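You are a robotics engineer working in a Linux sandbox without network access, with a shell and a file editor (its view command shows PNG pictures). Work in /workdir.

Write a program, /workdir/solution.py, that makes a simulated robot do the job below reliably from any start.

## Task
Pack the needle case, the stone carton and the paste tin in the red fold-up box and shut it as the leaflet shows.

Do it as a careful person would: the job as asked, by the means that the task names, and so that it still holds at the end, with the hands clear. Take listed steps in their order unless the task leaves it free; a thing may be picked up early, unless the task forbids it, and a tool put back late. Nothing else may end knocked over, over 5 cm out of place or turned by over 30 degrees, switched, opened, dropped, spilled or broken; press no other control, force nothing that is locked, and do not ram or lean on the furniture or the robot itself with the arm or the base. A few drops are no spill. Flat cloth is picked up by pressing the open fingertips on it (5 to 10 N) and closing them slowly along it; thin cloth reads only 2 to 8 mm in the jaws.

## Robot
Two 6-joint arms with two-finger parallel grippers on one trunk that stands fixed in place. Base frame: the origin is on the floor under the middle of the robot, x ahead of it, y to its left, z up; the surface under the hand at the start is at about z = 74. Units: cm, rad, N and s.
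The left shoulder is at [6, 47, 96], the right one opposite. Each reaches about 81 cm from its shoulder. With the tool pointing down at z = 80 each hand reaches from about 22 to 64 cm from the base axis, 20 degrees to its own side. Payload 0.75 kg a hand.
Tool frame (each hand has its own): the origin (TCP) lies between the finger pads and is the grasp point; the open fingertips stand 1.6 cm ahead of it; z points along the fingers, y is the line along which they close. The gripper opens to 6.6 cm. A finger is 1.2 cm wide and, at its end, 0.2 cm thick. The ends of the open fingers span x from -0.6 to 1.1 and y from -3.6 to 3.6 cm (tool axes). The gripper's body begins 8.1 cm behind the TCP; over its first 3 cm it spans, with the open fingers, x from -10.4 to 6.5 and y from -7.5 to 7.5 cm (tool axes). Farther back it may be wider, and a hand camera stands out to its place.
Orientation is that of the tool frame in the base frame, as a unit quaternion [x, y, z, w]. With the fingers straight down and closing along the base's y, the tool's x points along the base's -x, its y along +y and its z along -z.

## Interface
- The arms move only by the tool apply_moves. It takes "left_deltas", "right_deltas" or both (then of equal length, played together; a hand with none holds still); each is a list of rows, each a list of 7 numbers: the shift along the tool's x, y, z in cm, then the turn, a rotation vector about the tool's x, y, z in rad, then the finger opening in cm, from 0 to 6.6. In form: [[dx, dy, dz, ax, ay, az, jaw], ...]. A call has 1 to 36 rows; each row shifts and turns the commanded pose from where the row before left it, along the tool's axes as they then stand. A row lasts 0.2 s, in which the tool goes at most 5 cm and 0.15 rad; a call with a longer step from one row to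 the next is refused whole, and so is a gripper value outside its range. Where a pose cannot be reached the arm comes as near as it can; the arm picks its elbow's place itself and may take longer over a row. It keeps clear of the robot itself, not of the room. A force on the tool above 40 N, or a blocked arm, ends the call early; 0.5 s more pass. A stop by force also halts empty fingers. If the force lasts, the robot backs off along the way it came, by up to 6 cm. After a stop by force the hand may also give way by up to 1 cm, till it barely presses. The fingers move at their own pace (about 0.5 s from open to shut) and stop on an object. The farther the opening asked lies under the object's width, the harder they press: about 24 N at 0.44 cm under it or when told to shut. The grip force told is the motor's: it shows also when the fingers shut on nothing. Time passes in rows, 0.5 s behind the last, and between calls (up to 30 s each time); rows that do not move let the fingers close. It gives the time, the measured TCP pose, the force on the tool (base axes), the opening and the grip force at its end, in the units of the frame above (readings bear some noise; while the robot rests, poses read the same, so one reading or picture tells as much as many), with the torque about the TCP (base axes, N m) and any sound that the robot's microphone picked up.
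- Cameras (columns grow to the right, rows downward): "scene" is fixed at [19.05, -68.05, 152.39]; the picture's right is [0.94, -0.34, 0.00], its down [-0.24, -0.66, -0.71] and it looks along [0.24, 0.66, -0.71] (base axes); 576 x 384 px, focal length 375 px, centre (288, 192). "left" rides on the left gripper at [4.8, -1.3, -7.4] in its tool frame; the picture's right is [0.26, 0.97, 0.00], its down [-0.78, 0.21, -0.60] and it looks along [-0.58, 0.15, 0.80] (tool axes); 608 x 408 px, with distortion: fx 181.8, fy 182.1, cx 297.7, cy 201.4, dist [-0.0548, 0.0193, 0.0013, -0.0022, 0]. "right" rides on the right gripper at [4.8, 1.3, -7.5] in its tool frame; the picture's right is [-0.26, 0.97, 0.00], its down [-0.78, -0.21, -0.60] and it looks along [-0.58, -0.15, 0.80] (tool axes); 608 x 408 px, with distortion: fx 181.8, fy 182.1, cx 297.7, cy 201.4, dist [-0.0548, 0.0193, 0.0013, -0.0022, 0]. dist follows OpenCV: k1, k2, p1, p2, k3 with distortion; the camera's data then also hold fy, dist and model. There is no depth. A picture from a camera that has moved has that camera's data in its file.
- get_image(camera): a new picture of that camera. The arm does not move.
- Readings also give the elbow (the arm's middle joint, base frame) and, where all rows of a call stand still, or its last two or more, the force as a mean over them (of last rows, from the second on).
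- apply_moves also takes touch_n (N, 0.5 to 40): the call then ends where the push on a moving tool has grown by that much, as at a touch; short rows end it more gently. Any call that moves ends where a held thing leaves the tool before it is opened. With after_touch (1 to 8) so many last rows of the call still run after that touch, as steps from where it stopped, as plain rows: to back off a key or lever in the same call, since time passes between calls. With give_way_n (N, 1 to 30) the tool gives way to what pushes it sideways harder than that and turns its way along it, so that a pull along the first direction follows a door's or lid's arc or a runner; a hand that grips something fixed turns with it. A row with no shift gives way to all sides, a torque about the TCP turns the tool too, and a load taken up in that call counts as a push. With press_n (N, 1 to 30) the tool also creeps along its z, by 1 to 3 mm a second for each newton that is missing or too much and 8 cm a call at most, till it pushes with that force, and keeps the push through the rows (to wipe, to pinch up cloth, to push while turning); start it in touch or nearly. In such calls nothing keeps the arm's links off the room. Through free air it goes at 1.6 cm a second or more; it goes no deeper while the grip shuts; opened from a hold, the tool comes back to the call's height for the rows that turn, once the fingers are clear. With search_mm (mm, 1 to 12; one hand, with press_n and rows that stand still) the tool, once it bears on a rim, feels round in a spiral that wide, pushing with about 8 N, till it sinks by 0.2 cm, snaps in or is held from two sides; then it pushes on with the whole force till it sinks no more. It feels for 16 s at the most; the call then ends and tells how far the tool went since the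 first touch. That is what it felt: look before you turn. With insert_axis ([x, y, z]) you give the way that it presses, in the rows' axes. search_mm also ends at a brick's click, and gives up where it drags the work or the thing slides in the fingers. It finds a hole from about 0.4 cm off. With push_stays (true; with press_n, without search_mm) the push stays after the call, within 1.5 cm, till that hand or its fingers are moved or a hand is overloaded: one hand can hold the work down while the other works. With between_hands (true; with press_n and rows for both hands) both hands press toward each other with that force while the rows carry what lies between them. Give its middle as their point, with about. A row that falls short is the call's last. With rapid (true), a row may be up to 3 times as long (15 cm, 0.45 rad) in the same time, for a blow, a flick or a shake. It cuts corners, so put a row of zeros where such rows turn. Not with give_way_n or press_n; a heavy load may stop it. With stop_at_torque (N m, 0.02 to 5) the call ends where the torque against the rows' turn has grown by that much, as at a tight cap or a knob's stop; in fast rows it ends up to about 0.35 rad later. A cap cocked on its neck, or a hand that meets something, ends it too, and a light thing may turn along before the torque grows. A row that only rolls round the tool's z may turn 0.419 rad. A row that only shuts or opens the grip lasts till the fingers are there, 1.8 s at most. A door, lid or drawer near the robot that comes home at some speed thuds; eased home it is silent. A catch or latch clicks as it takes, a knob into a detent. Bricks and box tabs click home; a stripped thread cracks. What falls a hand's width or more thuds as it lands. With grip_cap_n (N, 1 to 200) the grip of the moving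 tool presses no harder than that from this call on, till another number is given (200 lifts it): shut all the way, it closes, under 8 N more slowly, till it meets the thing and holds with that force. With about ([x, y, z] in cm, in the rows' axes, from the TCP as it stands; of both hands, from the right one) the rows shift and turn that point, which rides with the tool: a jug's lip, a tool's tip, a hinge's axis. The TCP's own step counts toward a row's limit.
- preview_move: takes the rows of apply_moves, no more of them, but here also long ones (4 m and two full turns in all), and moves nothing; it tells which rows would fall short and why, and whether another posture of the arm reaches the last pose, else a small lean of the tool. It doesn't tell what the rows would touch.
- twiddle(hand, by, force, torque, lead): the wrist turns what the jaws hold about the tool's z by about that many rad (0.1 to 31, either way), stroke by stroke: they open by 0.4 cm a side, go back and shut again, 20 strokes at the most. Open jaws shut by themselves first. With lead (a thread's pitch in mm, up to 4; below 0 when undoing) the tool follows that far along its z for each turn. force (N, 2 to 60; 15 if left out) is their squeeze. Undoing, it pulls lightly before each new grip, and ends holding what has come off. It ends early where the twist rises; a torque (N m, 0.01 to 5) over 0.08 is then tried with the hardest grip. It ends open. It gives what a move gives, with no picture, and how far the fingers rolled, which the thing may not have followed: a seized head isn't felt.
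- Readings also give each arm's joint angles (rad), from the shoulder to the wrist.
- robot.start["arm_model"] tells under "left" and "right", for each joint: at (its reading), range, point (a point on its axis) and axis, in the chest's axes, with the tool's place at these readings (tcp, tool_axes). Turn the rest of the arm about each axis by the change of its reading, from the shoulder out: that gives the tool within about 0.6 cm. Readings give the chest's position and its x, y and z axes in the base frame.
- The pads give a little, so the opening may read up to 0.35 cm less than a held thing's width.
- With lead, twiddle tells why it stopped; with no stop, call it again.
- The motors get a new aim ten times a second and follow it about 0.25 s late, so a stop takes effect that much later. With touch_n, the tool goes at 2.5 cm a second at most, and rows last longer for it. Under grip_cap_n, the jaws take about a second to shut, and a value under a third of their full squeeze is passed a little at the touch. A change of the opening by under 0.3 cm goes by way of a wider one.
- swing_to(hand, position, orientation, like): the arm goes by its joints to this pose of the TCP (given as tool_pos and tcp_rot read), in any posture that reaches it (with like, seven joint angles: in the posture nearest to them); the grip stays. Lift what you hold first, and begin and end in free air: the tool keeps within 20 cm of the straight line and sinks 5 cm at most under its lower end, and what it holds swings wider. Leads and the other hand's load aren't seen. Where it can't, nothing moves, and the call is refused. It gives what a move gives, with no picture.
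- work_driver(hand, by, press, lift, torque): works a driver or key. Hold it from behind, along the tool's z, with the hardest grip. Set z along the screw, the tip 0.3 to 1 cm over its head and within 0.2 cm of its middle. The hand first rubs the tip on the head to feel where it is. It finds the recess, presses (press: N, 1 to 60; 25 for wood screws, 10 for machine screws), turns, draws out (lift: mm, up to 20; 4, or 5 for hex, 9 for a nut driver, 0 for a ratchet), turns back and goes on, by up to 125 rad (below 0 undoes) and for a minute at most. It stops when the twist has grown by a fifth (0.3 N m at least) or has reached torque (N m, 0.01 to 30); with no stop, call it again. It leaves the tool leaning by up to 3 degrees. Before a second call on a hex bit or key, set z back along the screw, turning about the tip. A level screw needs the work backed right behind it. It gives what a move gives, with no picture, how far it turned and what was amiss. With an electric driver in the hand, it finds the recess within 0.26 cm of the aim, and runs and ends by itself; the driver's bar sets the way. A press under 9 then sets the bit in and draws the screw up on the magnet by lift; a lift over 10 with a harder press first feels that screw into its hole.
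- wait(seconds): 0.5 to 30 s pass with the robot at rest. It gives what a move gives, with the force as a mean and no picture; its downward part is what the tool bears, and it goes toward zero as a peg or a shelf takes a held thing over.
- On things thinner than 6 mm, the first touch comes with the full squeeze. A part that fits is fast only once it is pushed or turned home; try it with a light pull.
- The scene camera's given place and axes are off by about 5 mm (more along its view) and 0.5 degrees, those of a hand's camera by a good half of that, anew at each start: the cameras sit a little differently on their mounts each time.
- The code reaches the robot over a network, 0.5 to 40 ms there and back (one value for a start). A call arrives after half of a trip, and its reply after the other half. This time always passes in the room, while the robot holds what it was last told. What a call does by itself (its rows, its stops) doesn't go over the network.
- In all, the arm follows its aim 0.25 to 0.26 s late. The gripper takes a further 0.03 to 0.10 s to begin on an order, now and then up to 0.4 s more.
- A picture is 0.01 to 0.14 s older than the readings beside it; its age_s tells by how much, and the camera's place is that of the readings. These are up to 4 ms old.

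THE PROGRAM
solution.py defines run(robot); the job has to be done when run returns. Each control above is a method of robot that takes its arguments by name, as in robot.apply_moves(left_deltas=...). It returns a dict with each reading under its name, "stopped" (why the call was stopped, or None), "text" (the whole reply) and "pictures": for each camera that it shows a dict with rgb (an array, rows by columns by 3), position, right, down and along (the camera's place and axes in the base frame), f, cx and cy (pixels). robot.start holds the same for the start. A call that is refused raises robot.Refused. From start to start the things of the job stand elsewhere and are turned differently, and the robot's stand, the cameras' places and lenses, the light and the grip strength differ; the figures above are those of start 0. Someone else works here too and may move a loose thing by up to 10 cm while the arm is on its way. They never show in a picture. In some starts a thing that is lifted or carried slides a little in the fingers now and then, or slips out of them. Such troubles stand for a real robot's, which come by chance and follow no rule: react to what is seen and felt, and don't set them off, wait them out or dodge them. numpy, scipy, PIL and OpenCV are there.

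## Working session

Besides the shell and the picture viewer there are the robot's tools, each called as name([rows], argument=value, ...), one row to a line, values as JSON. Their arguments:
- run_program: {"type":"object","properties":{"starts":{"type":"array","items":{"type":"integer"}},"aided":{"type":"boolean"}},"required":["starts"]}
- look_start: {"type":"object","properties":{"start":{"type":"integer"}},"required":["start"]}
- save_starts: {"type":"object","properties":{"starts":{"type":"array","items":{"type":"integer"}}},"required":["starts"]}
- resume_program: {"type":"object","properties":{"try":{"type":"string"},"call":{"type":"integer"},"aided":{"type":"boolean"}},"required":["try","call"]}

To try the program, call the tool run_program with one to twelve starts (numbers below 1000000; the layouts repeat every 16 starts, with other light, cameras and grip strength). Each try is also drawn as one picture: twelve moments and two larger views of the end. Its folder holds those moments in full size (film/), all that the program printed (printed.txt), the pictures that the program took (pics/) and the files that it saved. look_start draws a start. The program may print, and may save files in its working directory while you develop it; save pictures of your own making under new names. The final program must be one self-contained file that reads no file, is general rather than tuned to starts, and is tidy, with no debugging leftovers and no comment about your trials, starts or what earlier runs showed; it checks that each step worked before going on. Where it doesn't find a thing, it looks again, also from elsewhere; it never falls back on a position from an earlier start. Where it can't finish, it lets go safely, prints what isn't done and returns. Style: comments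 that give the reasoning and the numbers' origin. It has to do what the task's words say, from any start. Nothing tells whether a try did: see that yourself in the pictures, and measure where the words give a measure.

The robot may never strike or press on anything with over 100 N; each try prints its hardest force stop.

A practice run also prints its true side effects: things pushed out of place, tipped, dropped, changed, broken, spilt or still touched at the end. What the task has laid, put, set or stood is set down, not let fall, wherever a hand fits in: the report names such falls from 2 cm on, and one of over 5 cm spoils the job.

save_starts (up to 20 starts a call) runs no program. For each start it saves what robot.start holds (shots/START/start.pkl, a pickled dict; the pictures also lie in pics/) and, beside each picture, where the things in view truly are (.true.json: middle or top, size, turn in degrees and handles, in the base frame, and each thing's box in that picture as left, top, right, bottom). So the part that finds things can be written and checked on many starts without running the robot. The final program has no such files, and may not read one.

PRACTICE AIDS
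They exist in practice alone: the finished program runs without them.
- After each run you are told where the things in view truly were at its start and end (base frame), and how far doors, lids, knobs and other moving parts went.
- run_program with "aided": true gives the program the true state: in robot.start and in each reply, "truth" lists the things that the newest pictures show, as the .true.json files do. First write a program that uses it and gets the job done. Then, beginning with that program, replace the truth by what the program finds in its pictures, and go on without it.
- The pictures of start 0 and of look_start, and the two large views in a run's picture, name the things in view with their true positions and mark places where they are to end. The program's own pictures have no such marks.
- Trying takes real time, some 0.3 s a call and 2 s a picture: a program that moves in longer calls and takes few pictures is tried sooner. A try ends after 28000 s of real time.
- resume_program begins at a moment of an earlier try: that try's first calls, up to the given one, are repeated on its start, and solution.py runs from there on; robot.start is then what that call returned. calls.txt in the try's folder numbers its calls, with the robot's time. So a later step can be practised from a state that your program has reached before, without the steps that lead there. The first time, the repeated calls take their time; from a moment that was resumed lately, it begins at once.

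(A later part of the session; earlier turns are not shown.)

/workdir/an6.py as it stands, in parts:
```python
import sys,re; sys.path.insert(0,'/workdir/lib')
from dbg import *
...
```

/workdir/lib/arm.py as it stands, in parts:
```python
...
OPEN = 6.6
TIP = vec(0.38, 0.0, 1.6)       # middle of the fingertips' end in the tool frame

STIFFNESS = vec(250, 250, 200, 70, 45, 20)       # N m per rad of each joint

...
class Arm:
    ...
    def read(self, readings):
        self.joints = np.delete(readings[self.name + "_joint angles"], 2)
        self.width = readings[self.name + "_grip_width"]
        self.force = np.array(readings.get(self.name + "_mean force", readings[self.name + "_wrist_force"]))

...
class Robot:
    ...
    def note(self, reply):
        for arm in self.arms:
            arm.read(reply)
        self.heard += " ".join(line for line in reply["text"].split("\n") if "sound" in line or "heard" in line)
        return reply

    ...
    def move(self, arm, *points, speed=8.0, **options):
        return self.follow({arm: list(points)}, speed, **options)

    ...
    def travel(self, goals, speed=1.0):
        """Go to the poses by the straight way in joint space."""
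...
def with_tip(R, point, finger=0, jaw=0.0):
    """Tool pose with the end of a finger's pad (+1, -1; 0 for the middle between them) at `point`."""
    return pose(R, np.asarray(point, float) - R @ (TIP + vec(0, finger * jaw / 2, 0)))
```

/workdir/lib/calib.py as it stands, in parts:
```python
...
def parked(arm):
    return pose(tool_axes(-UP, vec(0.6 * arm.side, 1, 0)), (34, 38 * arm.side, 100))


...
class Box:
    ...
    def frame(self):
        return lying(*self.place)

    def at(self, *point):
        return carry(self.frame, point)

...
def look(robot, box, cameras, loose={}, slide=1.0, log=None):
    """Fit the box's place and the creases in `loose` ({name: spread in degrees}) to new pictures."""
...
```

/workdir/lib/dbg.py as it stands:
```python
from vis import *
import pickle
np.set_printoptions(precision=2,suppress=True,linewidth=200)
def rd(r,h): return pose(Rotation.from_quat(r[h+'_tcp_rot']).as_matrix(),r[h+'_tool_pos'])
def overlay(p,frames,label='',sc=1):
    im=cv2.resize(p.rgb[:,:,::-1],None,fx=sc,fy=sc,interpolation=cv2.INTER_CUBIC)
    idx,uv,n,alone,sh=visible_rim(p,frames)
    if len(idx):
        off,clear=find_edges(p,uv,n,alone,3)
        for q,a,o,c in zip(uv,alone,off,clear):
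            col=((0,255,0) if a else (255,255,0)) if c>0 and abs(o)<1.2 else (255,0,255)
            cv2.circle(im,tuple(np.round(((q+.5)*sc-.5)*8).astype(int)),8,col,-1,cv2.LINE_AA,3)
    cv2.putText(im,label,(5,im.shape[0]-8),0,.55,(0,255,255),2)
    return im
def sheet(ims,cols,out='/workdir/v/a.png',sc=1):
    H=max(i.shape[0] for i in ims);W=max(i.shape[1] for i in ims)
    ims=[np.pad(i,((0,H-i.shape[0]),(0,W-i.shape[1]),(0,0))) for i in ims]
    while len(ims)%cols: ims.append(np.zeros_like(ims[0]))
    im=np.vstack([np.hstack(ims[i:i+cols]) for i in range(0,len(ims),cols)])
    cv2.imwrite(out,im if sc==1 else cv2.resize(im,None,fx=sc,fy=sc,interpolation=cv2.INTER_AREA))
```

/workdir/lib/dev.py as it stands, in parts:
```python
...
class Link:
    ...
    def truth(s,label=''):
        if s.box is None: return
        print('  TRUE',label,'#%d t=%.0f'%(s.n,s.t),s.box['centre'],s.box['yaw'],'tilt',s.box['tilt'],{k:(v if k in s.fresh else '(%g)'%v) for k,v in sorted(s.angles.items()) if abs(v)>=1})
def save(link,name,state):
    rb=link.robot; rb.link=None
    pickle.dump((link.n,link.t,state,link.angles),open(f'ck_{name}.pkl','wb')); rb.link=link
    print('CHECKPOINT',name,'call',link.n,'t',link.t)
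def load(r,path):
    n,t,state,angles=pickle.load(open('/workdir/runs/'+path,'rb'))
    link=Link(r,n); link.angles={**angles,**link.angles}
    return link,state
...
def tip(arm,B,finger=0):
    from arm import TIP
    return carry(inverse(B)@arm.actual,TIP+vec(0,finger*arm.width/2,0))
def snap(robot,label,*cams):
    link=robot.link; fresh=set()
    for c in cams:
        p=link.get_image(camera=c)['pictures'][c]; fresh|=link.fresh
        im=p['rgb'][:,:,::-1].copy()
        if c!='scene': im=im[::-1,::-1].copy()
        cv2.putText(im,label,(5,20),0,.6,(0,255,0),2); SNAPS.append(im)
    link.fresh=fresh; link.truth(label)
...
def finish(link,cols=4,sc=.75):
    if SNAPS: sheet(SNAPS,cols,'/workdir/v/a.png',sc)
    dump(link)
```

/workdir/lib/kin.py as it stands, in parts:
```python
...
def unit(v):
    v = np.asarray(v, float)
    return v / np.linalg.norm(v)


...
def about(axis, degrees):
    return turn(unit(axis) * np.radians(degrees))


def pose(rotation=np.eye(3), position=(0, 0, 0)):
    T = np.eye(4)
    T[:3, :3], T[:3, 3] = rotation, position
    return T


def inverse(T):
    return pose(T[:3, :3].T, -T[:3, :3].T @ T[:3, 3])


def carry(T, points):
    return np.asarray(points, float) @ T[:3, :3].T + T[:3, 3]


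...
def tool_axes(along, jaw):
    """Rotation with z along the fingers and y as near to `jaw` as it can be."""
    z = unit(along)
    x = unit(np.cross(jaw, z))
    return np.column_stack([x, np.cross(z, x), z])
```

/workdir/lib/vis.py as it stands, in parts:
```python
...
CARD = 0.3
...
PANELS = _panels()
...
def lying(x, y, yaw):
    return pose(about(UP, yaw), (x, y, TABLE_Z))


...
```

resume_program(try="011_start9", call=39, aided=true)

```text
start 9: the program ran to its end; ended at 168 s after 52 calls; force stops 0; side effects: sampler back is still touched; sampler right side is still touched; sampler right back ear is still touched; picture: runs/013_start9/film.png
truly, at the start (base frame, cm): needle case middle [55.4, 38.8, 74.9], turned 116.0 degrees; red fold-up box inside top [44.0, 9.5, 74.3], turned -180.0 degrees; stone carton middle [51.8, -41.3, 75.0], turned 166.0 degrees; paste tin middle [37.2, 41.7, 75.0], turned -68.0 degrees; red fold-up box middle [44.0, 9.6, 74.1], turned -180.0 degrees; red fold-up box inner wall middle [44.0, 26.1, 74.1], turned to 0.0 degrees (shut 90.0, open 0.0); red fold-up box wall top middle [44.0, 23.5, 74.1], turned to -0.0 degrees (shut 90.0, open 0.0); red fold-up box right back ear middle [32.5, -1.4, 74.1], turned to 0.0 degrees (shut 90.0, open 0.0); red fold-up box right lid wing middle [33.5, -12.3, 74.1], turned to 0.0 degrees (shut 90.0, open 0.0); red fold-up box front wall middle [44.0, 20.7, 74.1], turned to -0.0 degrees (shut 90.0, open 0.0); red fold-up box right front ear middle [32.4, 20.9, 74.1], turned to -0.0 degrees (shut 90.0, open 0.0); red fold-up box left front ear middle [55.5, 20.9, 74.1], turned to -0.0 degrees (shut 90.0, open 0.0); red fold-up box right side middle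 [32.4, 9.6, 74.1], turned to 0.0 degrees (shut 90.0, open 0.0); red fold-up box lid middle [44.0, -12.0, 74.1], turned to 0.0 degrees (shut 90.0, open 0.0); red fold-up box back wall middle [44.0, -1.4, 74.1], turned to -0.0 degrees (shut 90.0, open 0.0); red fold-up box lid flap middle [44.1, -22.1, 74.1], turned to 0.0 degrees (shut 90.0, open 0.0)
truly, at the end (base frame, cm): needle case middle [55.4, 38.8, 74.9], turned 116.0 degrees; red fold-up box inside top [45.3, 8.9, 74.3], turned 177.0 degrees; stone carton middle [51.8, -41.3, 75.0], turned 166.0 degrees; paste tin middle [37.2, 41.7, 75.0], turned -68.0 degrees; red fold-up box middle [45.3, 9.1, 74.1], turned 177.0 degrees; red fold-up box back wall middle [44.7, -2.0, 74.1], turned to 0.1 degrees (shut 90.0, open 0.0); red fold-up box right side middle [37.4, 9.5, 76.2], turned to 121.0 degrees (shut 90.0, open 0.0); red fold-up box right front ear middle [38.0, 20.7, 76.2], turned to 0.0 degrees (shut 90.0, open 0.0); red fold-up box right back ear middle [36.7, -1.5, 76.3], turned to -2.5 degrees (shut 90.0, open 0.0); red fold-up box front wall middle [45.9, 20.1, 74.2], turned to 0.0 degrees (shut 90.0, open 0.0); red fold-up box left back ear middle [56.2, -2.6, 74.2], turned to 0.7 degrees (shut 90.0, open 0.0); red fold-up box lid middle [44.1, -12.5, 74.2], turned to 0.1 degrees (shut 90.0, open 0.0); red fold-up box wall top middle [46.1, 22.9, 74.2], turned to -0.0 degrees (shut 90.0, open 0.0); red fold-up box inner wall middle [46.2, 25.6, 74.2], turned to -0.0 degrees (shut 90.0, open 0.0); red fold-up box left side middle [56.8, 8.4, 74.2], turned to 0.1 degrees (shut 90.0, open 0.0); red fold-up box right lid wing middle [33.5, -12.2, 74.2], turned to 0.1 degrees (shut 90.0, open 0.0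)
truly, parts that move: red fold-up box inner wall turns from 90 (shut) to 0 (open) degrees: 0 at the start, 0 to 0 on the way, -0 at the end; red fold-up box wall top turns from 90 (shut) to 0 (open) degrees: -0 at the start, -0 to -0 on the way, -0 at the end; red fold-up box right back ear turns from 90 (shut) to 0 (open) degrees: 0 at the start, -2.6 to 0.1 on the way, -2.5 at the end; red fold-up box right lid wing turns from 90 (shut) to 0 (open) degrees: 0 at the start, 0 to 0.1 on the way, 0.1 at the end; red fold-up box front wall turns from 90 (shut) to 0 (open) degrees: -0 at the start, -0 to -0 on the way, 0 at the end; red fold-up box right front ear turns from 90 (shut) to 0 (open) degrees: -0 at the start, -0 to -0 on the way, 0 at the end; red fold-up box left front ear turns from 90 (shut) to 0 (open) degrees: -0 at the start, -0 to -0 on the way, -0 at the end; red fold-up box right side turns from 90 (shut) to 0 (open) degrees: 0 at the start, 0 to 121.4 on the way, 121 at the end
0.0 tilt 0 {'side+': 16.3}
30 out [13.09 -5.3   0.88] w 6.57 F [-0.56  0.11 -5.7 ] [-0.17, 0.03, -0.11] R [0.25 8.99 0.65] [ 2.95  3.23 20.5 ]
  TRUE 30 #59 t=109 [44.2, 9.6, 74.1] -180.0 tilt 0 {'side+': 20.7}
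35 out [13.05 -5.24  1.11] w 6.6 F [-3.05  0.71 -6.17] [-0.15, 0.09, -0.11] R [0.25 8.99 0.65] [ 3.08  3.88 19.82]
  TRUE 35 #61 t=111 [44.2, 9.6, 74.1] -180.0 tilt 0 {'side+': 23.4}
40 out [12.86 -5.28  1.49] w 6.6 F [-4.14  1.   -5.36] [-0.12, 0.17, -0.08] R [0.25 8.99 0.65] [ 3.19  3.49 19.8 ]
  TRUE 40 #63 t=112 [44.2, 9.6, 74.1] -180.0 tilt 0 {'side+': 28.1}
50 out [12.45 -5.27  1.97] w 6.6 F [-5.99  1.42 -5.48] [-0.1, 0.14, -0.08] R [0.16 9.07 0.65] [ 2.3   2.76 20.93]
  TRUE 50 #65 t=114 [44.2, 9.6, 74.1] -180.0 tilt 0 {'side+': 35.3}
  TRUE back #67 t=115 [44.2, 9.6, 74.1] -180.0 tilt 0 {'side+': 17.8}
60 out [11.68 -5.23  2.25] w 6.6 F [-6.22  1.05 -6.29] [-0.15, 0.11, -0.07] R [0.17 9.08 0.64] [ 2.55  2.46 21.04]
  TRUE 60 #69 t=118 [44.2, 9.6, 74.2] -180.0 tilt 0 {'side+': 43.5}
75 out [10.94 -5.25  2.73] w 6.6 F [-4.85 -0.84 -5.72] [0.02, 0.14, 0.07] R [0.17 9.08 0.64] [ 2.21  2.18 21.5 ]
  TRUE 75 #71 t=120 [44.3, 9.6, 74.2] -180.0 tilt 0 {'side+': 55.7}
90 out [ 9.82 -5.17  3.1 ] w 6.6 F [-10.64   6.93   3.89] [0.24, 0.2, 0.07] R [0.07 9.16 0.64] [ 2.13  1.58 22.03]
  TRUE 90 #73 t=121 [44.4, 9.5, 74.1] 180.0 tilt 0 {'side+': 72.3}
105 out [ 8.61 -5.    3.1 ] w 6.6 F [-9.29  7.07  5.36] [0.25, 0.16, 0.07] R [0.07 9.16 0.64] [ 2.07  2.02 22.03]
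  TRUE 105 #75 t=123 [44.4, 9.5, 74.1] 180.0 tilt 0 {'side+': 96.0}
  TRUE back #77 t=124 [44.4, 9.5, 74.1] 180.0 tilt 0 {'side+': 53.5}
  TRUE 30s #79 t=155 [44.3, 9.5, 74.2] 180.0 tilt 0 {'side+': 54.9}
115 out [ 8.08 -4.98  2.84] w 6.6 F [-9.23  5.1   4.69] [0.12, 0.2, 0.02] R [0.14 9.24 0.56] [ 2.98  2.86 20.8 ]
  TRUE 115 #81 t=158 [44.4, 9.5, 74.1] 180.0 tilt 0 {'side+': 106.6}
  TRUE back #83 t=159 [44.4, 9.5, 74.1] 180.0 tilt 0 {'side+': 62.6}
130 out [ 7.27 -4.9   2.69] w 6.6 F [-15.99   8.83  13.99] [0.3, 0.61, 0.05] R [-0.03  9.37  0.63] [ 5.09  2.99 23.76]
  TRUE 130 #85 t=162 [44.7, 9.4, 74.1] 179.0 tilt 0 {'side+': 114.7}
  TRUE back #87 t=164 [44.7, 9.4, 74.1] 179.0 tilt 0 {'side+': 72.0}
150 out [ 6.37 -4.74  2.25] w 6.6 F [-21.75  13.32  25.68] [0.57, 1.08, -0.09] R [-0.35  9.71  0.55] [ 4.37 -1.12 24.75]
  TRUE 150 #89 t=166 [45.3, 9.1, 74.1] 177.0 tilt 0 {'back ear+': -2.6, 'side+': 121.4}
  TRUE back #91 t=168 [45.3, 9.1, 74.1] 177.0 tilt 0 {'back ear+': -2.5, 'side+': 121.0}
```

```bash
cd /workdir; head -22 runs/013_start9/printed.txt
```

```text
   [42 t=92.7] ["left hand out of reach, approached as far as the arm can: row 2 (row 2: the arm would meet the robot's body; short by 1.0 cm and 0.0 rad)"]
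STOP None ["left hand out of reach, approached as far as the arm can: row 2 (row 2: the arm would meet the robot's body; short by 1.0 cm and 0.0 rad)"]
   [43 t=93.5] ["left hand out of reach, approached as far as the arm can: row 1 (row 1: the arm would meet the robot's body; short by 1.3 cm and 0.017 rad)"]
STOP None ["left hand out of reach, approached as far as the arm can: row 1 (row 1: the arm would meet the robot's body; short by 1.3 cm and 0.017 rad)"]
('free', 15) out [17.33 -5.04  3.3 ] w 6.53 F [-0.1 -0.2  2.8] [0.11, -0.04, 0.13] R [0.07 8.96 4.73] [-5.2 -7.5  2.3]
   [44 t=94.2] ["left hand out of reach, approached as far as the arm can: row 1 (row 1: the arm would meet the robot's body; short by 1.4 cm and 0.017 rad)"]
STOP None ["left hand out of reach, approached as far as the arm can: row 1 (row 1: the arm would meet the robot's body; short by 1.4 cm and 0.017 rad)"]
('free', 20) out [17.33 -5.06  3.27] w 6.53 F [-0.4  0.2  3.1] [0.11, -0.02, 0.14] R [0.08 8.98 4.67] [-4.6 -6.8  2.2]
   [45 t=95.0] ["left hand out of reach, approached as far as the arm can: row 1 (row 1: the arm would meet the robot's body; short by 1.3 cm and 0.017 rad)"]
STOP None ["left hand out of reach, approached as far as the arm can: row 1 (row 1: the arm would meet the robot's body; short by 1.3 cm and 0.017 rad)"]
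('free', 25) out [17.33 -5.06  3.27] w 6.53 F [0.9 1.6 2. ] [0.12, -0.01, 0.14] R [0.08 8.98 4.67] [-4.5 -5.3  2.1]
   [46 t=95.7] ["left hand out of reach, approached as far as the arm can: row 1 (row 1: the arm would meet the robot's body; short by 1.3 cm and 0.017 rad)"]
STOP None ["left hand out of reach, approached as far as the arm can: row 1 (row 1: the arm would meet the robot's body; short by 1.3 cm and 0.017 rad)"]
('free', 30) out [17.31 -5.06  3.27] w 6.53 F [-1.3  0.1  3. ] [0.11, 0.01, 0.08] R [0.08 8.98 4.67] [-3.6 -5.1  2.4]
   [47 t=96.5] ["left hand out of reach, approached as far as the arm can: row 1 (row 1: the arm would meet the robot's body; short by 1.1 cm and 0.017 rad)"]
STOP None ["left hand out of reach, approached as far as the arm can: row 1 (row 1: the arm would meet the robot's body; short by 1.1 cm and 0.017 rad)"]
('free', 35) out [17.31 -5.06  3.27] w 6.53 F [0.  0.9 2.2] [0.11, -0.03, 0.04] R [0.03 8.92 4.74] [-3.7 -6.2  1.9]
   [48 t=97.2] ["left hand out of reach, approached as far as the arm can: row 1 (row 1: the arm would meet the robot's body; short by 0.8 cm and 0.0 rad)"]
STOP None ["left hand out of reach, approached as far as the arm can: row 1 (row 1: the arm would meet the robot's body; short by 0.8 cm and 0.0 rad)"]
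('free', 40) out [17.31 -5.06  3.27] w 6.53 F [0.3 0.6 2.8] [0.07, -0.02, 0.09] R [0.03 8.92 4.74] [-3.1 -5.1  1.5]
('free', 50) out [16.85 -5.35  2.51] w 6.53 F [-2.48  4.59  2.69] [0.1, -0.08, 0.02] R [0.03 8.92 4.74] [-3.02 -4.49  1.88]
   [51 t=102.2] ["left hand out of reach, approached as far as the arm can: row 1 (row 1: the arm would meet the robot's body; short by 1.0 cm and 0.017 rad)"]
```

View /workdir/v/a.png

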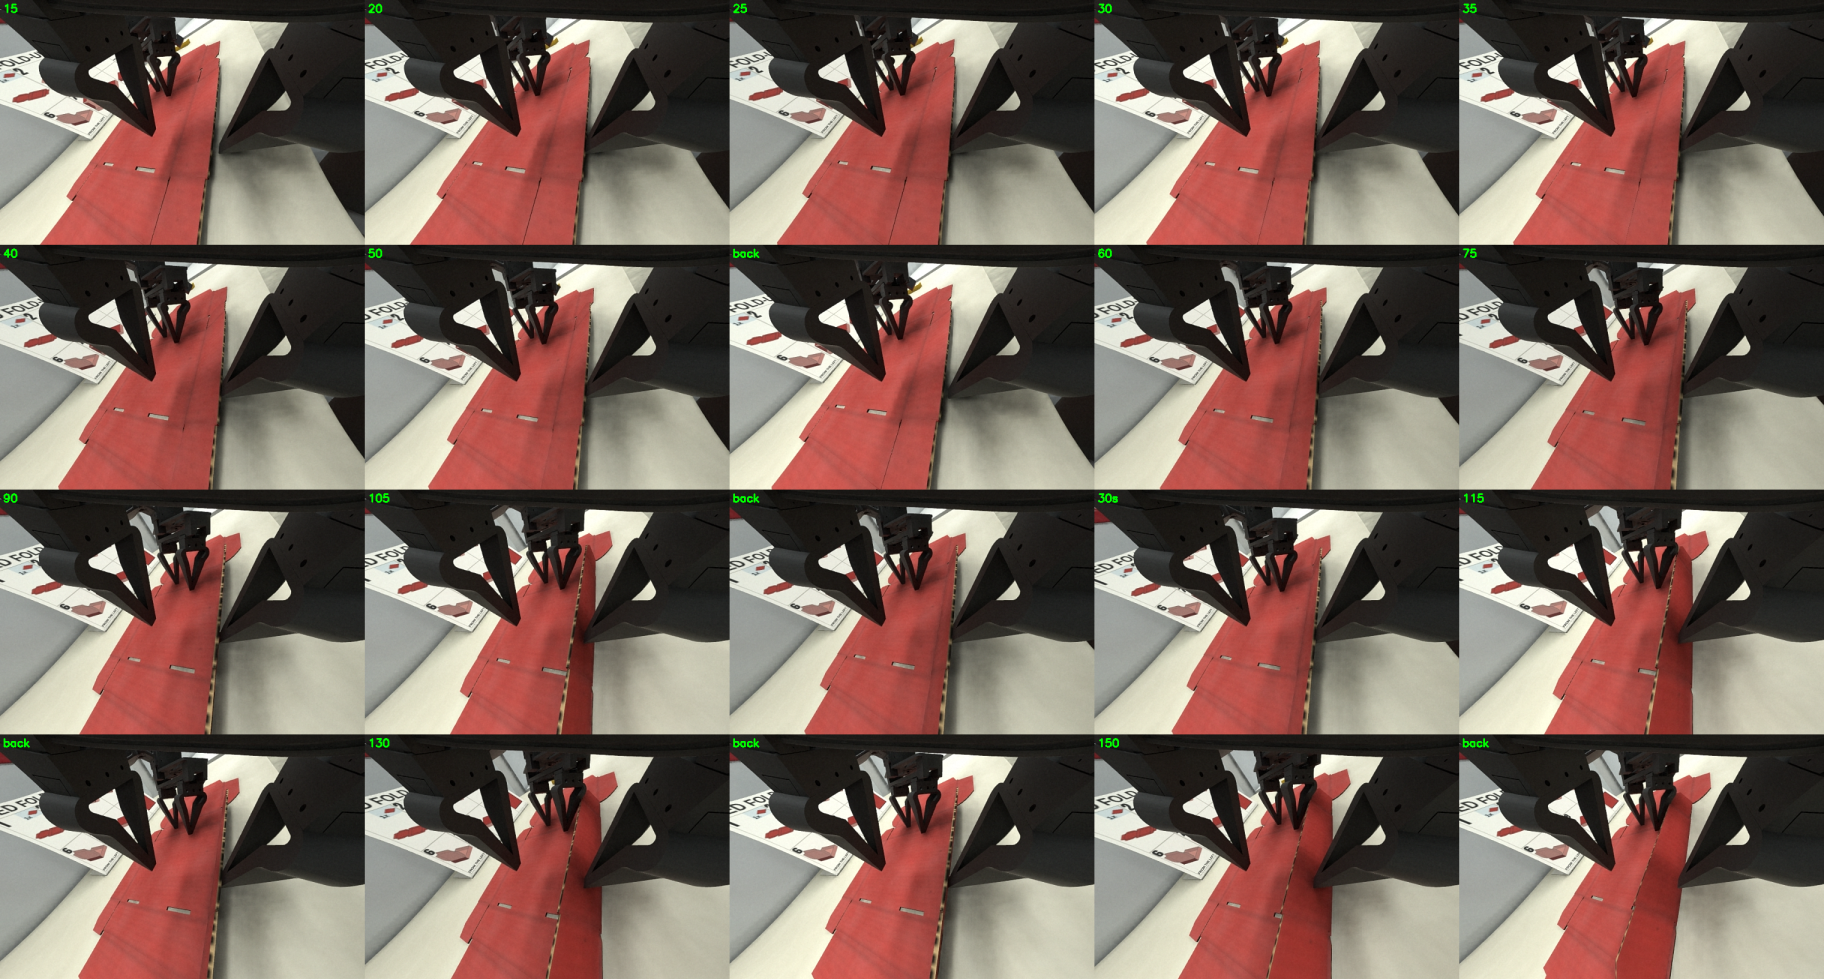

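```bash
cd /workdir; cat > solution.py <<'EOF'
import sys; sys.path.insert(0,'/workdir/lib')
from calib import *
import dev, arm as A
def run(r):
    link,(robot,box)=dev.load(r,'011_start9/ck_a.pkl'); robot.link=link; link.robot=robot
    A.STIFFNESS[:]=(250,250,300,70,80,20)
    L,R=robot.arms; B=box.frame; X,Y=B[:3,0],B[:3,1]; at=box.at
    def rep(s): print(s,'out',dev.tip(L,B,-1),'goal',carry(inverse(B)@L.goal,TIP-vec(0,3.3,0)),'F',L.force,link.last['left_moment'],'R',R.force)
    out=unit((at(0,8,0)-R.kin.shoulder)*[1,1,0])
    H=tool_axes(-UP+out*.55,np.cross(UP,out))
    Q=tool_axes(-UP-X*.45,-X)
    def P(a,rad=4.83,below=1.0):
        p=at(9.14+rad*np.cos(np.radians(a)),-5,.15+rad*np.sin(np.radians(a)))+Q[:,2]*below
        return with_tip(Q,p,-1,OPEN)
    def PP(a): return P(a) if a<=65 else P(a,3.9,0)
    robot.move(L,pose(L.goal[:3,:3],L.goal[:3,3]+UP*4))
    robot.travel({R:with_tip(H,at(-4,9,5)),L:with_tip(Q,at(15,-5,4),-1,OPEN)})
    T=with_tip(H,at(-4,9,.5));robot.move(R,T,(T,OPEN,-UP*15),T,T,speed=4)
    home=with_tip(Q,at(14.5,-5,.7),-1,OPEN)
    robot.move(L,with_tip(Q,at(15,-5,1),-1,OPEN),home,speed=4)
    for a in (45,60,80,100,120,140,160):
        way=[PP(b) for b in range(20,a+1,5)]
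        robot.move(L,*way,way[-1],way[-1],speed=5);rep(a)
        dev.snap(robot,str(a),'left')
        if a==100:
            link.wait(seconds=30);dev.snap(robot,'held','left')
        robot.move(L,*way[::-1],home,speed=6);dev.snap(robot,'back','left')
        if a==80:
            link.wait(seconds=30);dev.snap(robot,'30s','left')
    dev.finish(link,5,.6)
EOF
```

```text
(no output)
```

resume_program(try="011_start9", call=39, aided=true)

```text
start 9: the program ran to its end; ended at 221 s after 36 calls; force stops 0; side effects: sampler is still touched; sampler back is still touched; picture: runs/014_start9/film.png
truly, at the start (base frame, cm): needle case middle [55.4, 38.8, 74.9], turned 116.0 degrees; red fold-up box inside top [44.0, 9.5, 74.3], turned -180.0 degrees; stone carton middle [51.8, -41.3, 75.0], turned 166.0 degrees; paste tin middle [37.2, 41.7, 75.0], turned -68.0 degrees; red fold-up box middle [44.0, 9.6, 74.1], turned -180.0 degrees; red fold-up box inner wall middle [44.0, 26.1, 74.1], turned to 0.0 degrees (shut 90.0, open 0.0); red fold-up box wall top middle [44.0, 23.5, 74.1], turned to -0.0 degrees (shut 90.0, open 0.0); red fold-up box right back ear middle [32.5, -1.4, 74.1], turned to 0.0 degrees (shut 90.0, open 0.0); red fold-up box right lid wing middle [33.5, -12.3, 74.1], turned to 0.0 degrees (shut 90.0, open 0.0); red fold-up box front wall middle [44.0, 20.7, 74.1], turned to -0.0 degrees (shut 90.0, open 0.0); red fold-up box right front ear middle [32.4, 20.9, 74.1], turned to -0.0 degrees (shut 90.0, open 0.0); red fold-up box left front ear middle [55.5, 20.9, 74.1], turned to -0.0 degrees (shut 90.0, open 0.0); red fold-up box right side middle [32.4, 9.6, 74.1], turned to 0.0 degrees (shut 90.0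, open 0.0); red fold-up box lid middle [44.0, -12.0, 74.1], turned to 0.0 degrees (shut 90.0, open 0.0); red fold-up box back wall middle [44.0, -1.4, 74.1], turned to -0.0 degrees (shut 90.0, open 0.0); red fold-up box lid flap middle [44.1, -22.1, 74.1], turned to 0.0 degrees (shut 90.0, open 0.0)
truly, at the end (base frame, cm): needle case middle [55.4, 38.8, 74.9], turned 116.0 degrees; stone carton middle [51.8, -41.3, 75.0], turned 166.0 degrees; paste tin middle [37.2, 41.7, 75.0], turned -68.0 degrees; red fold-up box middle [44.4, 9.5, 74.1], turned 180.0 degrees; red fold-up box back wall middle [44.3, -1.5, 74.1], turned to 0.0 degrees (shut 90.0, open 0.0); red fold-up box right side middle [34.9, 9.6, 76.5], turned to 81.7 degrees (shut 90.0, open 0.0); red fold-up box right front ear middle [33.9, 20.6, 76.4], turned to -20.0 degrees (shut 90.0, open 0.0); red fold-up box left back ear middle [55.9, -1.5, 74.2], turned to 0.4 degrees (shut 90.0, open 0.0); red fold-up box left side middle [55.9, 9.5, 74.2], turned to 0.1 degrees (shut 90.0, open 0.0); red fold-up box lid middle [44.3, -12.1, 74.1], turned to -0.0 degrees (shut 90.0, open 0.0); red fold-up box right back ear middle [33.9, -1.3, 76.4], turned to -20.0 degrees (shut 90.0, open 0.0); red fold-up box front wall middle [44.4, 20.6, 74.2], turned to -0.0 degrees (shut 90.0, open 0.0); red fold-up box left lid wing middle [54.8, -12.5, 74.2], turned to 0.1 degrees (shut 90.0, open 0.0); red fold-up box wall top middle [44.4, 23.3, 74.2], turned to -0.0 degrees (shut 90.0, open 0.0); red fold-up box inner wall middle [44.4, 26.0, 74.2], turned to -0.0 degrees (shut 90.0, open 0.0); red fold-up box right lid wing middle [33.7, -12.4, 74.2], turned to 0.0 degrees (shut 90.0, open 0.0)
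truly, parts that move: red fold-up box inner wall turns from 90 (shut) to 0 (open) degrees: 0 at the start, 0 to 0 on the way, -0 at the end; red fold-up box wall top turns from 90 (shut) to 0 (open) degrees: -0 at the start, -0 to -0 on the way, -0 at the end; red fold-up box right back ear turns from 90 (shut) to 0 (open) degrees: 0 at the start, -35.4 to 0.1 on the way, -20 at the end; red fold-up box right lid wing turns from 90 (shut) to 0 (open) degrees: 0 at the start, 0 to 0 on the way, 0 at the end; red fold-up box front wall turns from 90 (shut) to 0 (open) degrees: -0 at the start, -0 to -0 on the way, -0 at the end; red fold-up box right front ear turns from 90 (shut) to 0 (open) degrees: -0 at the start, -35.5 to -0 on the way, -20 at the end; red fold-up box left front ear turns from 90 (shut) to 0 (open) degrees: -0 at the start, -0 to -0 on the way, -0 at the end; red fold-up box right side turns from 90 (shut) to 0 (open) degrees: 0 at the start, 0 to 149.4 on the way, 81.7 at the end
45 out [12.63 -5.01  2.26] goal [12.14 -5.    2.65] F [-8.49  1.47 -3.57] [-0.05, 0.15, -0.08] R [ 9.51  8.93 21.73]
  TRUE 45 #45 t=99 [44.3, 9.7, 74.1] -180.0 tilt 0 {'side+': 35.2}
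  TRUE back #47 t=101 [44.3, 9.7, 74.1] -180.0 tilt 0 {'side+': 17.8}
60 out [11.72 -5.14  3.13] goal [11.14 -5.    3.42] F [-7.6   1.47 -4.02] [-0.08, 0.11, -0.09] R [ 7.32  6.73 21.81]
  TRUE 60 #49 t=104 [44.3, 9.7, 74.1] -180.0 tilt 0 {'side+': 50.6}
  TRUE back #51 t=107 [44.3, 9.7, 74.1] -180.0 tilt 0 {'side+': 23.4}
80 out [10.39 -5.2   3.71] goal [ 9.82 -5.    3.99] F [-8.92  3.37  2.82] [0.09, 0.2, 0.1] R [ 6.82  5.66 20.9 ]
  TRUE 80 #53 t=110 [44.3, 9.7, 74.1] -180.0 tilt 0 {'side+': 68.4}
  TRUE back #55 t=114 [44.3, 9.7, 74.1] -180.0 tilt 0 {'side+': 33.3}
  TRUE 30s #57 t=145 [44.3, 9.6, 74.1] -180.0 tilt 0 {'side+': 33.3}
100 out [ 8.59 -5.09  3.94] goal [ 8.46 -5.    3.99] F [-8.53  4.88  4.69] [0.03, 0.11, -0.01] R [ 4.48  3.66 21.19]
  TRUE 100 #59 t=149 [44.3, 9.6, 74.1] -180.0 tilt 0 {'side+': 95.8}
  TRUE held #61 t=180 [44.3, 9.6, 74.1] -180.0 tilt 0 {'side+': 100.1}
  TRUE back #63 t=184 [44.3, 9.6, 74.1] -180.0 tilt 0 {'side+': 58.4}
120 out [ 7.32 -5.09  3.65] goal [ 7.19 -5.    3.53] F [-7.32  5.37  4.4 ] [0.15, 0.14, 0.02] R [ 4.    2.93 21.44]
  TRUE 120 #65 t=190 [44.3, 9.6, 74.1] -180.0 tilt 0 {'side+': 116.3}
  TRUE back #67 t=195 [44.3, 9.6, 74.1] -180.0 tilt 0 {'side+': 63.3}
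140 out [ 6.21 -5.14  2.84] goal [ 6.15 -5.    2.66] F [-9.41  6.02  6.7 ] [0.25, 0.26, 0.02] R [ 4.26  3.25 21.24]
  TRUE 140 #69 t=201 [44.3, 9.6, 74.1] -180.0 tilt 0 {'back ear+': -3.7, 'front ear+': -3.7, 'side+': 136.5}
  TRUE back #71 t=207 [44.3, 9.6, 74.1] -180.0 tilt 0 {'back ear+': -1.0, 'front ear+': -1.0, 'side+': 72.4}
160 out [ 5.53 -5.03  2.24] goal [ 5.48 -5.    1.48] F [-16.33  11.03  18.97] [0.47, 0.77, -0.05] R [ 2.3   1.34 22.04]
  TRUE 160 #73 t=214 [44.4, 9.5, 74.1] 180.0 tilt 0 {'back ear+': -35.4, 'front ear+': -35.5, 'side+': 149.4}
  TRUE back #75 t=221 [44.4, 9.5, 74.1] 180.0 tilt 0 {'back ear+': -20.0, 'front ear+': -20.0, 'side+': 81.7}
```

```bash
cd /workdir; python - <<'EOF'
s=open('solution.py').read()
i=s.index("    for a in (45,60")
s=s[:i]+'''    for hold in (0,0,0,10,20,30,60,120):
        way=[PP(b) for b in range(20,131,5)]
        robot.move(L,*way,way[-1],speed=8)
        for k in range(int(np.ceil(hold/30))): link.wait(seconds=min(hold,30))
        dev.snap(robot,'hold %d'%hold,'left')
        robot.move(L,*way[::-1],speed=8);dev.snap(robot,'back','left')
    link.wait(seconds=30);link.wait(seconds=30);dev.snap(robot,'60s','left')
    dev.finish(link,5,.6)
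'''
open('solution.py','w').write(s)
EOF
```

```text
(no output)
```

resume_program(try="011_start9", call=39, aided=true)

```text
start 9: the program ran to its end; ended at 487 s after 48 calls; force stops 0; side effects: sampler is still touched; sampler back is still touched; picture: runs/015_start9/film.png
truly, at the start (base frame, cm): needle case middle [55.4, 38.8, 74.9], turned 116.0 degrees; red fold-up box inside top [44.0, 9.5, 74.3], turned -180.0 degrees; stone carton middle [51.8, -41.3, 75.0], turned 166.0 degrees; paste tin middle [37.2, 41.7, 75.0], turned -68.0 degrees; red fold-up box middle [44.0, 9.6, 74.1], turned -180.0 degrees; red fold-up box inner wall middle [44.0, 26.1, 74.1], turned to 0.0 degrees (shut 90.0, open 0.0); red fold-up box wall top middle [44.0, 23.5, 74.1], turned to -0.0 degrees (shut 90.0, open 0.0); red fold-up box right back ear middle [32.5, -1.4, 74.1], turned to 0.0 degrees (shut 90.0, open 0.0); red fold-up box right lid wing middle [33.5, -12.3, 74.1], turned to 0.0 degrees (shut 90.0, open 0.0); red fold-up box front wall middle [44.0, 20.7, 74.1], turned to -0.0 degrees (shut 90.0, open 0.0); red fold-up box right front ear middle [32.4, 20.9, 74.1], turned to -0.0 degrees (shut 90.0, open 0.0); red fold-up box left front ear middle [55.5, 20.9, 74.1], turned to -0.0 degrees (shut 90.0, open 0.0); red fold-up box right side middle [32.4, 9.6, 74.1], turned to 0.0 degrees (shut 90.0, open 0.0); red fold-up box lid middle [44.0, -12.0, 74.1], turned to 0.0 degrees (shut 90.0, open 0.0); red fold-up box back wall middle [44.0, -1.4, 74.1], turned to -0.0 degrees (shut 90.0, open 0.0); red fold-up box lid flap middle [44.1, -22.1, 74.1], turned to 0.0 degrees (shut 90.0, open 0.0)
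truly, at the end (base frame, cm): needle case middle [55.4, 38.8, 74.9], turned 116.0 degrees; stone carton middle [51.8, -41.3, 75.0], turned 166.0 degrees; paste tin middle [37.2, 41.7, 75.0], turned -68.0 degrees; red fold-up box middle [44.2, 9.5, 74.1], turned -180.0 degrees; red fold-up box back wall middle [44.2, -1.5, 74.1], turned to 0.1 degrees (shut 90.0, open 0.0); red fold-up box right side middle [34.7, 9.5, 76.5], turned to 80.3 degrees (shut 90.0, open 0.0); red fold-up box right front ear middle [34.6, 20.8, 76.5], turned to -1.1 degrees (shut 90.0, open 0.0); red fold-up box left back ear middle [55.8, -1.5, 74.2], turned to 0.3 degrees (shut 90.0, open 0.0); red fold-up box left side middle [55.8, 9.6, 74.2], turned to 0.2 degrees (shut 90.0, open 0.0); red fold-up box lid middle [44.2, -12.1, 74.1], turned to -0.0 degrees (shut 90.0, open 0.0); red fold-up box right back ear middle [34.6, -1.5, 76.5], turned to -1.1 degrees (shut 90.0, open 0.0); red fold-up box front wall middle [44.2, 20.6, 74.2], turned to -0.0 degrees (shut 90.0, open 0.0); red fold-up box wall top middle [44.2, 23.4, 74.2], turned to -0.0 degrees (shut 90.0, open 0.0); red fold-up box left lid wing middle [54.8, -12.4, 74.2], turned to 0.1 degrees (shut 90.0, open 0.0); red fold-up box inner wall middle [44.2, 26.0, 74.2], turned to 0.0 degrees (shut 90.0, open 0.0); red fold-up box right lid wing middle [33.7, -12.4, 74.2], turned to 0.1 degrees (shut 90.0, open 0.0)
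truly, parts that move: red fold-up box inner wall turns from 90 (shut) to 0 (open) degrees: 0 at the start, 0 to 0 on the way, 0 at the end; red fold-up box wall top turns from 90 (shut) to 0 (open) degrees: -0 at the start, -0 to -0 on the way, -0 at the end; red fold-up box right back ear turns from 90 (shut) to 0 (open) degrees: 0 at the start, -1.6 to 0.1 on the way, -1.1 at the end; red fold-up box right lid wing turns from 90 (shut) to 0 (open) degrees: 0 at the start, 0 to 0.1 on the way, 0.1 at the end; red fold-up box front wall turns from 90 (shut) to 0 (open) degrees: -0 at the start, -0 to -0 on the way, -0 at the end; red fold-up box right front ear turns from 90 (shut) to 0 (open) degrees: -0 at the start, -1.6 to -0 on the way, -1.1 at the end; red fold-up box left front ear turns from 90 (shut) to 0 (open) degrees: -0 at the start, -0 to -0 on the way, -0 at the end; red fold-up box right side turns from 90 (shut) to 0 (open) degrees: 0 at the start, 0 to 135.1 on the way, 80.3 at the end
  TRUE hold 0 #45 t=102 [44.3, 9.7, 74.1] -180.0 tilt 0 {'side+': 129.1}
  TRUE back #47 t=107 [44.3, 9.7, 74.1] -180.0 tilt 0 {'side+': 66.0}
  TRUE hold 0 #49 t=112 [44.3, 9.7, 74.1] -180.0 tilt 0 {'side+': 129.4}
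  TRUE back #51 t=117 [44.2, 9.7, 74.1] -180.0 tilt 0 {'side+': 69.9}
  TRUE hold 0 #53 t=123 [44.2, 9.7, 74.1] -180.0 tilt 0 {'side+': 128.7}
  TRUE back #55 t=128 [44.2, 9.7, 74.1] -180.0 tilt 0 {'side+': 72.0}
  TRUE hold 10 #58 t=144 [44.2, 9.6, 74.1] -180.0 tilt 0 {'side+': 130.5}
  TRUE back #60 t=149 [44.2, 9.6, 74.1] -180.0 tilt 0 {'side+': 77.2}
  TRUE hold 20 #63 t=175 [44.2, 9.6, 74.1] -180.0 tilt 0 {'side+': 132.7}
  TRUE back #65 t=180 [44.2, 9.6, 74.1] -180.0 tilt 0 {'side+': 78.8}
  TRUE hold 30 #68 t=216 [44.2, 9.6, 74.1] -180.0 tilt 0 {'side+': 131.5}
  TRUE back #70 t=221 [44.2, 9.6, 74.1] -180.0 tilt 0 {'side+': 78.8}
  TRUE hold 60 #74 t=288 [44.2, 9.6, 74.1] -180.0 tilt 0 {'back ear+': -1.6, 'front ear+': -1.6, 'side+': 135.1}
  TRUE back #76 t=293 [44.2, 9.6, 74.1] -180.0 tilt 0 {'back ear+': -1.3, 'front ear+': -1.3, 'side+': 80.4}
  TRUE hold 120 #82 t=420 [44.2, 9.5, 74.1] -180.0 tilt 0 {'back ear+': -1.2, 'front ear+': -1.2, 'side+': 132.5}
  TRUE back #84 t=426 [44.2, 9.5, 74.1] -180.0 tilt 0 {'back ear+': -1.2, 'front ear+': -1.1, 'side+': 80.4}
  TRUE 60s #87 t=487 [44.2, 9.5, 74.1] -180.0 tilt 0 {'back ear+': -1.1, 'front ear+': -1.1, 'side+': 80.3}
```

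```bash
cd /workdir; sed -i 's/^STIFFNESS = vec(250, 250, 200, 70, 45, 20)/STIFFNESS = vec(250, 250, 300, 70, 80, 20)/' lib/arm.py
cat > lib/fold.py <<'EOF'
from calib import *

NO_PUSH = np.zeros(3)
FLAP_LENGTH = {"side": 4.83, "inner": 4.65, "wing": 4.07, "flap": 3.85}


def raised(T, height):
    return pose(T[:3, :3], T[:3, 3] + UP * height)


def crease_frame(box, name, along):
    """Frame on the table under a crease: x out across the flat panel, y along the crease, z up."""
    _, point, axis, _ = PANELS[name]
    out = np.cross(UP, axis)
    origin = point * [1, 1, 0] + along * np.abs(axis)
    return box.frame @ pose(np.column_stack([out, np.cross(UP, out), UP]), origin)


def facing(arm, frame, jaw_way):
    """+1 or -1: the sense of tool y along `jaw_way` that turns the camera to the shoulder."""
    x = np.cross(jaw_way, -UP)
    return 1 if x @ (arm.kin.shoulder - frame[:3, 3]) > 0 else -1


def holding_pose(arm, point, tilt=30):
    out = unit((point - arm.kin.shoulder) * [1, 1, 0])
    R = tool_axes(-UP + out * np.tan(np.radians(tilt)), np.cross(UP, out))
    # Tilted, the fingertips bear on their rear corners, which lie lower than their middles.
    return with_tip(R, point + UP * (CARD + 0.52 * np.sin(np.radians(tilt))))


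def press(robot, arm, T, force=14):
    robot.move(arm, raised(T, 1), speed=8)
    robot.move(arm, raised(T, 0.15), (raised(T, 0.15), arm.jaw, -UP * force), raised(T, 0.15), speed=4)


def lift(robot, arm, height=7):
    robot.move(arm, (arm.goal, arm.jaw, NO_PUSH), raised(arm.goal, 1), raised(arm.goal, height))


def drag(robot, arm, box, place, point=(0, 0, 0), tilt=25):
    T = holding_pose(arm, box.at(*point), tilt)
    robot.travel({arm: raised(T, 7)})
    press(robot, arm, T)
    grasp = inverse(box.frame) @ arm.goal
    robot.move(arm, *[lying(*(box.place + s * (place - box.place))) @ grasp for s in np.linspace(0.1, 1, 10)], speed=5)
    lift(robot, arm)
    box.place = np.array(place, float)


def pry(robot, arm, box, name, along, cap=10, force=14, pull=1.2, top=44, inside=0.7):
    C = crease_frame(box, name, along)
    out, length = C[:3, 0], FLAP_LENGTH[name.rstrip("+-")]
    sense = facing(arm, C, out)
    shut = length + inside
    wide = min(OPEN, shut + 0.9)

    def P(C, roll, jaw, back=0.0):
        R = about(-C[:3, 1], roll) @ tool_axes(-UP, sense * C[:3, 0])
        return with_tip(R, carry(C, (-inside - back, 0, CARD + 0.15)), -sense, jaw)
    level = -np.degrees(0.27 / shut)
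    robot.travel({arm: raised(P(C, level, wide), 7)})
    robot.move(arm, (raised(P(C, level, wide), 3), wide), grip_cap_n=cap)
    look(robot, box, [arm])
    C = crease_frame(box, name, along)
    T = P(C, level, wide)
    robot.move(arm, raised(T, 0.6), T, (T, wide, -UP * force), T, speed=4)
    T = P(C, level, shut)
    robot.move(arm, (T, shut - 1.2), T, T, T, T, T)
    robot.move(arm, P(C, level, shut, 0.3), *[P(C, a, shut, 0.3 + pull * a / top) for a in np.linspace(0, top, 12)], speed=3)
    print("pried", name, arm.width, arm.force)
    import dev; dev.snap(robot, name + " pried", arm.name)
    T = arm.goal
    robot.move(arm, (raised(T, 0.6), arm.jaw, NO_PUSH))
    robot.move(arm, (raised(T, 0.6), OPEN), raised(T, 0.6), raised(P(C, top / 2, shut, pull), 3), raised(P(C, 0, shut), 6), grip_cap_n=200)
    box.angles[name] = 20
    look(robot, box, [arm], {name: 12})
    print("seen", box.place, box.angles[name])


def sweep(robot, arm, box, name, along, angle, lean=0, tilt=20, wait=12):
    C = crease_frame(box, name, along)
    out, length = C[:3, 0], FLAP_LENGTH[name.rstrip("+-")]
    sense = facing(arm, C, out)
    away = C[:3, 1] * np.sign(C[:3, 1] @ (C[:3, 3] - arm.kin.shoulder))
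    R = tool_axes(-UP - out * np.tan(np.radians(lean)) + away * np.tan(np.radians(tilt)), sense * out)

    def P(x, z):
        return with_tip(R, carry(C, (x, 0, z)), sense, OPEN)
    first = box.angles[name]
    edge = length * np.cos(np.radians(first))
    low = 0.5 + 0.5 * np.sin(np.radians(tilt))
    robot.travel({arm: P(edge + 0.8, 7)})
    robot.move(arm, P(edge + 0.8, 2), speed=8)
    way = [P(edge + 0.8, low)]
    for a in np.linspace(first, angle, 20):
        x, z = (length - 0.5) * np.cos(np.radians(a)), (length - 0.5) * np.sin(np.radians(a))
        below = np.interp(a, [first, 60, 100], [z - low, 1.6, 0.6])
        way.append(P(x * np.interp(a, [60, 100], [1, 0.88]), max(low, z - below) if a < 100 else 0.15 + 0.88 * z))
    robot.move(arm, *way, speed=4)
    robot.note(robot.link.wait(seconds=wait))
    import dev; dev.snap(robot, name + " swept", arm.name)
    robot.move(arm, *way[:-10:-1], P(2, 7), speed=6)
    box.angles[name] = 0.58 * angle
    look(robot, box, [arm], {name: 10})
    print("seen", box.place, box.angles[name])
EOF
cat > solution.py <<'EOF'
import sys; sys.path.insert(0,'/workdir/lib')
from fold import *
import dev
def run(r):
    link,(robot,box)=dev.load(r,'006_start9/ck_cal.pkl'); robot.link=link; link.robot=robot
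    L,R=robot.arms
    drag(robot,L,box,vec(39.5,8,180),(0,-3,0))
    look(robot,box,[L]);print(box.place);link.truth('dragged')
    for s,name in ((1,'side+'),(-1,'side-')):
        pry(robot,L,box,name,-5);link.truth()
        T=holding_pose(R,box.at(-2*s,4.5,0),35)
        robot.travel({R:raised(T,7),L:raised(pose(L.goal[:3,:3],L.goal[:3,3]+vec(0,4,0)),1)});press(robot,R,T)
        sweep(robot,L,box,name,-6,135,lean=5 if s>0 else 0);link.truth()
        lift(robot,R);robot.travel({R:parked(R)})
    dev.save(link,'sides',(robot,box))
    dev.finish(link)
EOF
```

```text
(no output)
```

resume_program(try="006_start9", call=30, aided=true)

```text
start 9: the program crashed; ended at 136 s after 28 calls; force stops 0; side effects: none; picture: runs/016_start9/film.png
truly, at the start (base frame, cm): needle case middle [55.4, 38.8, 74.9], turned 116.0 degrees; red fold-up box inside top [44.0, 9.5, 74.3], turned -180.0 degrees; stone carton middle [51.8, -41.3, 75.0], turned 166.0 degrees; paste tin middle [37.2, 41.7, 75.0], turned -68.0 degrees; red fold-up box middle [44.0, 9.6, 74.1], turned -180.0 degrees; red fold-up box inner wall middle [44.0, 26.1, 74.1], turned to 0.0 degrees (shut 90.0, open 0.0); red fold-up box wall top middle [44.0, 23.5, 74.1], turned to -0.0 degrees (shut 90.0, open 0.0); red fold-up box right back ear middle [32.5, -1.4, 74.1], turned to 0.0 degrees (shut 90.0, open 0.0); red fold-up box right lid wing middle [33.5, -12.3, 74.1], turned to 0.0 degrees (shut 90.0, open 0.0); red fold-up box front wall middle [44.0, 20.7, 74.1], turned to -0.0 degrees (shut 90.0, open 0.0); red fold-up box right front ear middle [32.4, 20.9, 74.1], turned to -0.0 degrees (shut 90.0, open 0.0); red fold-up box left front ear middle [55.5, 20.9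, 74.1], turned to -0.0 degrees (shut 90.0, open 0.0); red fold-up box right side middle [32.4, 9.6, 74.1], turned to 0.0 degrees (shut 90.0, open 0.0); red fold-up box lid middle [44.0, -12.0, 74.1], turned to 0.0 degrees (shut 90.0, open 0.0); red fold-up box back wall middle [44.0, -1.4, 74.1], turned to -0.0 degrees (shut 90.0, open 0.0); red fold-up box lid flap middle [44.1, -22.1, 74.1], turned to 0.0 degrees (shut 90.0, open 0.0)
truly, at the end (base frame, cm): needle case middle [55.4, 38.8, 74.9], turned 116.0 degrees; red fold-up box inside top [42.2, 6.8, 74.3], turned 176.0 degrees; stone carton middle [51.8, -41.3, 75.0], turned 166.0 degrees; paste tin middle [37.2, 41.7, 75.0], turned -68.0 degrees; red fold-up box middle [42.2, 6.9, 74.1], turned 176.0 degrees; red fold-up box right front ear middle [31.5, 19.0, 74.5], turned to 0.0 degrees (shut 90.0, open 0.0); red fold-up box right side middle [30.7, 7.7, 74.5], turned to 7.4 degrees (shut 90.0, open 0.0); red fold-up box front wall middle [43.0, 18.0, 74.2], turned to 0.2 degrees (shut 90.0, open 0.0); red fold-up box wall top middle [43.2, 20.7, 74.2], turned to -0.0 degrees (shut 90.0, open 0.0); red fold-up box inner wall middle [43.4, 23.4, 74.2], turned to -0.0 degrees (shut 90.0, open 0.0); red fold-up box right back ear middle [29.9, -3.3, 74.5], turned to 0.1 degrees (shut 90.0, open 0.0); red fold-up box back wall middle [41.4, -4.1, 74.1], turned to 0.0 degrees (shut 90.0, open 0.0); red fold-up box left front ear middle [54.5, 17.3, 74.2], turned to 0.0 degrees (shut 90.0, open 0.0); red fold-up box left side middle [53.8, 6.1, 74.2], turned to 0.3 degrees (shut 90.0, open 0.0); red fold-up box left back ear middle [53.0, -4.9, 74.2], turned to 0.2 degrees (shut 90.0, open 0.0); red fold-up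 box right lid wing middle [30.1, -14.2, 74.2], turned to 0.1 degrees (shut 90.0, open 0.0)
truly, parts that move: red fold-up box inner wall turns from 90 (shut) to 0 (open) degrees: 0 at the start, 0 to 0 on the way, -0 at the end; red fold-up box wall top turns from 90 (shut) to 0 (open) degrees: -0 at the start, -0 to -0 on the way, -0 at the end; red fold-up box right back ear turns from 90 (shut) to 0 (open) degrees: 0 at the start, 0 to 0.1 on the way, 0.1 at the end; red fold-up box right lid wing turns from 90 (shut) to 0 (open) degrees: 0 at the start, 0 to 0.1 on the way, 0.1 at the end; red fold-up box front wall turns from 90 (shut) to 0 (open) degrees: -0 at the start, -0 to 0.3 on the way, 0.2 at the end; red fold-up box right front ear turns from 90 (shut) to 0 (open) degrees: -0 at the start, -0 to -0 on the way, 0 at the end; red fold-up box left front ear turns from 90 (shut) to 0 (open) degrees: -0 at the start, -0 to -0 on the way, 0 at the end; red fold-up box right side turns from 90 (shut) to 0 (open) degrees: 0 at the start, 0 to 7.4 on the way, 7.4 at the end
[ 40.59   8.55 181.54]
  TRUE dragged #36 t=81 [40.5, 8.1, 74.1] -179.0 tilt 0 {}
pried side+ 4.09 [-11.5   6.   18.7]
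  TRUE side+ pried #43 t=95 [41.0, 7.6, 74.1] -179.0 tilt 0 {'side+': 6.2}
seen [ 41.53   8.02 181.14] 6.905199327892853
  TRUE  #46 t=99 [41.4, 7.6, 74.2] -179.0 tilt 0 {'side+': 6.2}
  TRUE side+ swept #54 t=126 [42.5, 6.7, 74.1] 176.0 tilt 0 {'side+': 7.4}
seen [ 42.71   7.21 176.27] 76.2029891105886
  TRUE  #56 t=130 [42.5, 6.7, 74.1] 176.0 tilt 0 {'side+': 7.4}
Traceback (most recent call last):
  File "solution.py", line 10, in run
    pry(robot,L,box,name,-5);link.truth()
    ~~~^^^^^^^^^^^^^^^^^^^^^
  File "/workdir/lib/fold.py", line 62, in pry
    robot.travel({arm: raised(P(C, level, wide), 7)})
    ~~~~~~~~~~~~^^^^^^^^^^^^^^^^^^^^^^^^^^^^^^^^^^^^^
  File "/workdir/lib/arm.py", line 145, in travel
    n = int(max(np.abs(b - a).max() for a, b in ends.values()) / 0.05) + 2
            ~~~^^^^^^^^^^^^^^^^^^^^^^^^^^^^^^^^^^^^^^^^^^^^^^^
  File "/workdir/lib/arm.py", line 145, in <genexpr>
    n = int(max(np.abs(b - a).max() for a, b in ends.values()) / 0.05) + 2
                       ~~^~~
TypeError: unsupported operand type(s) for -: 'NoneType' and 'float'
```

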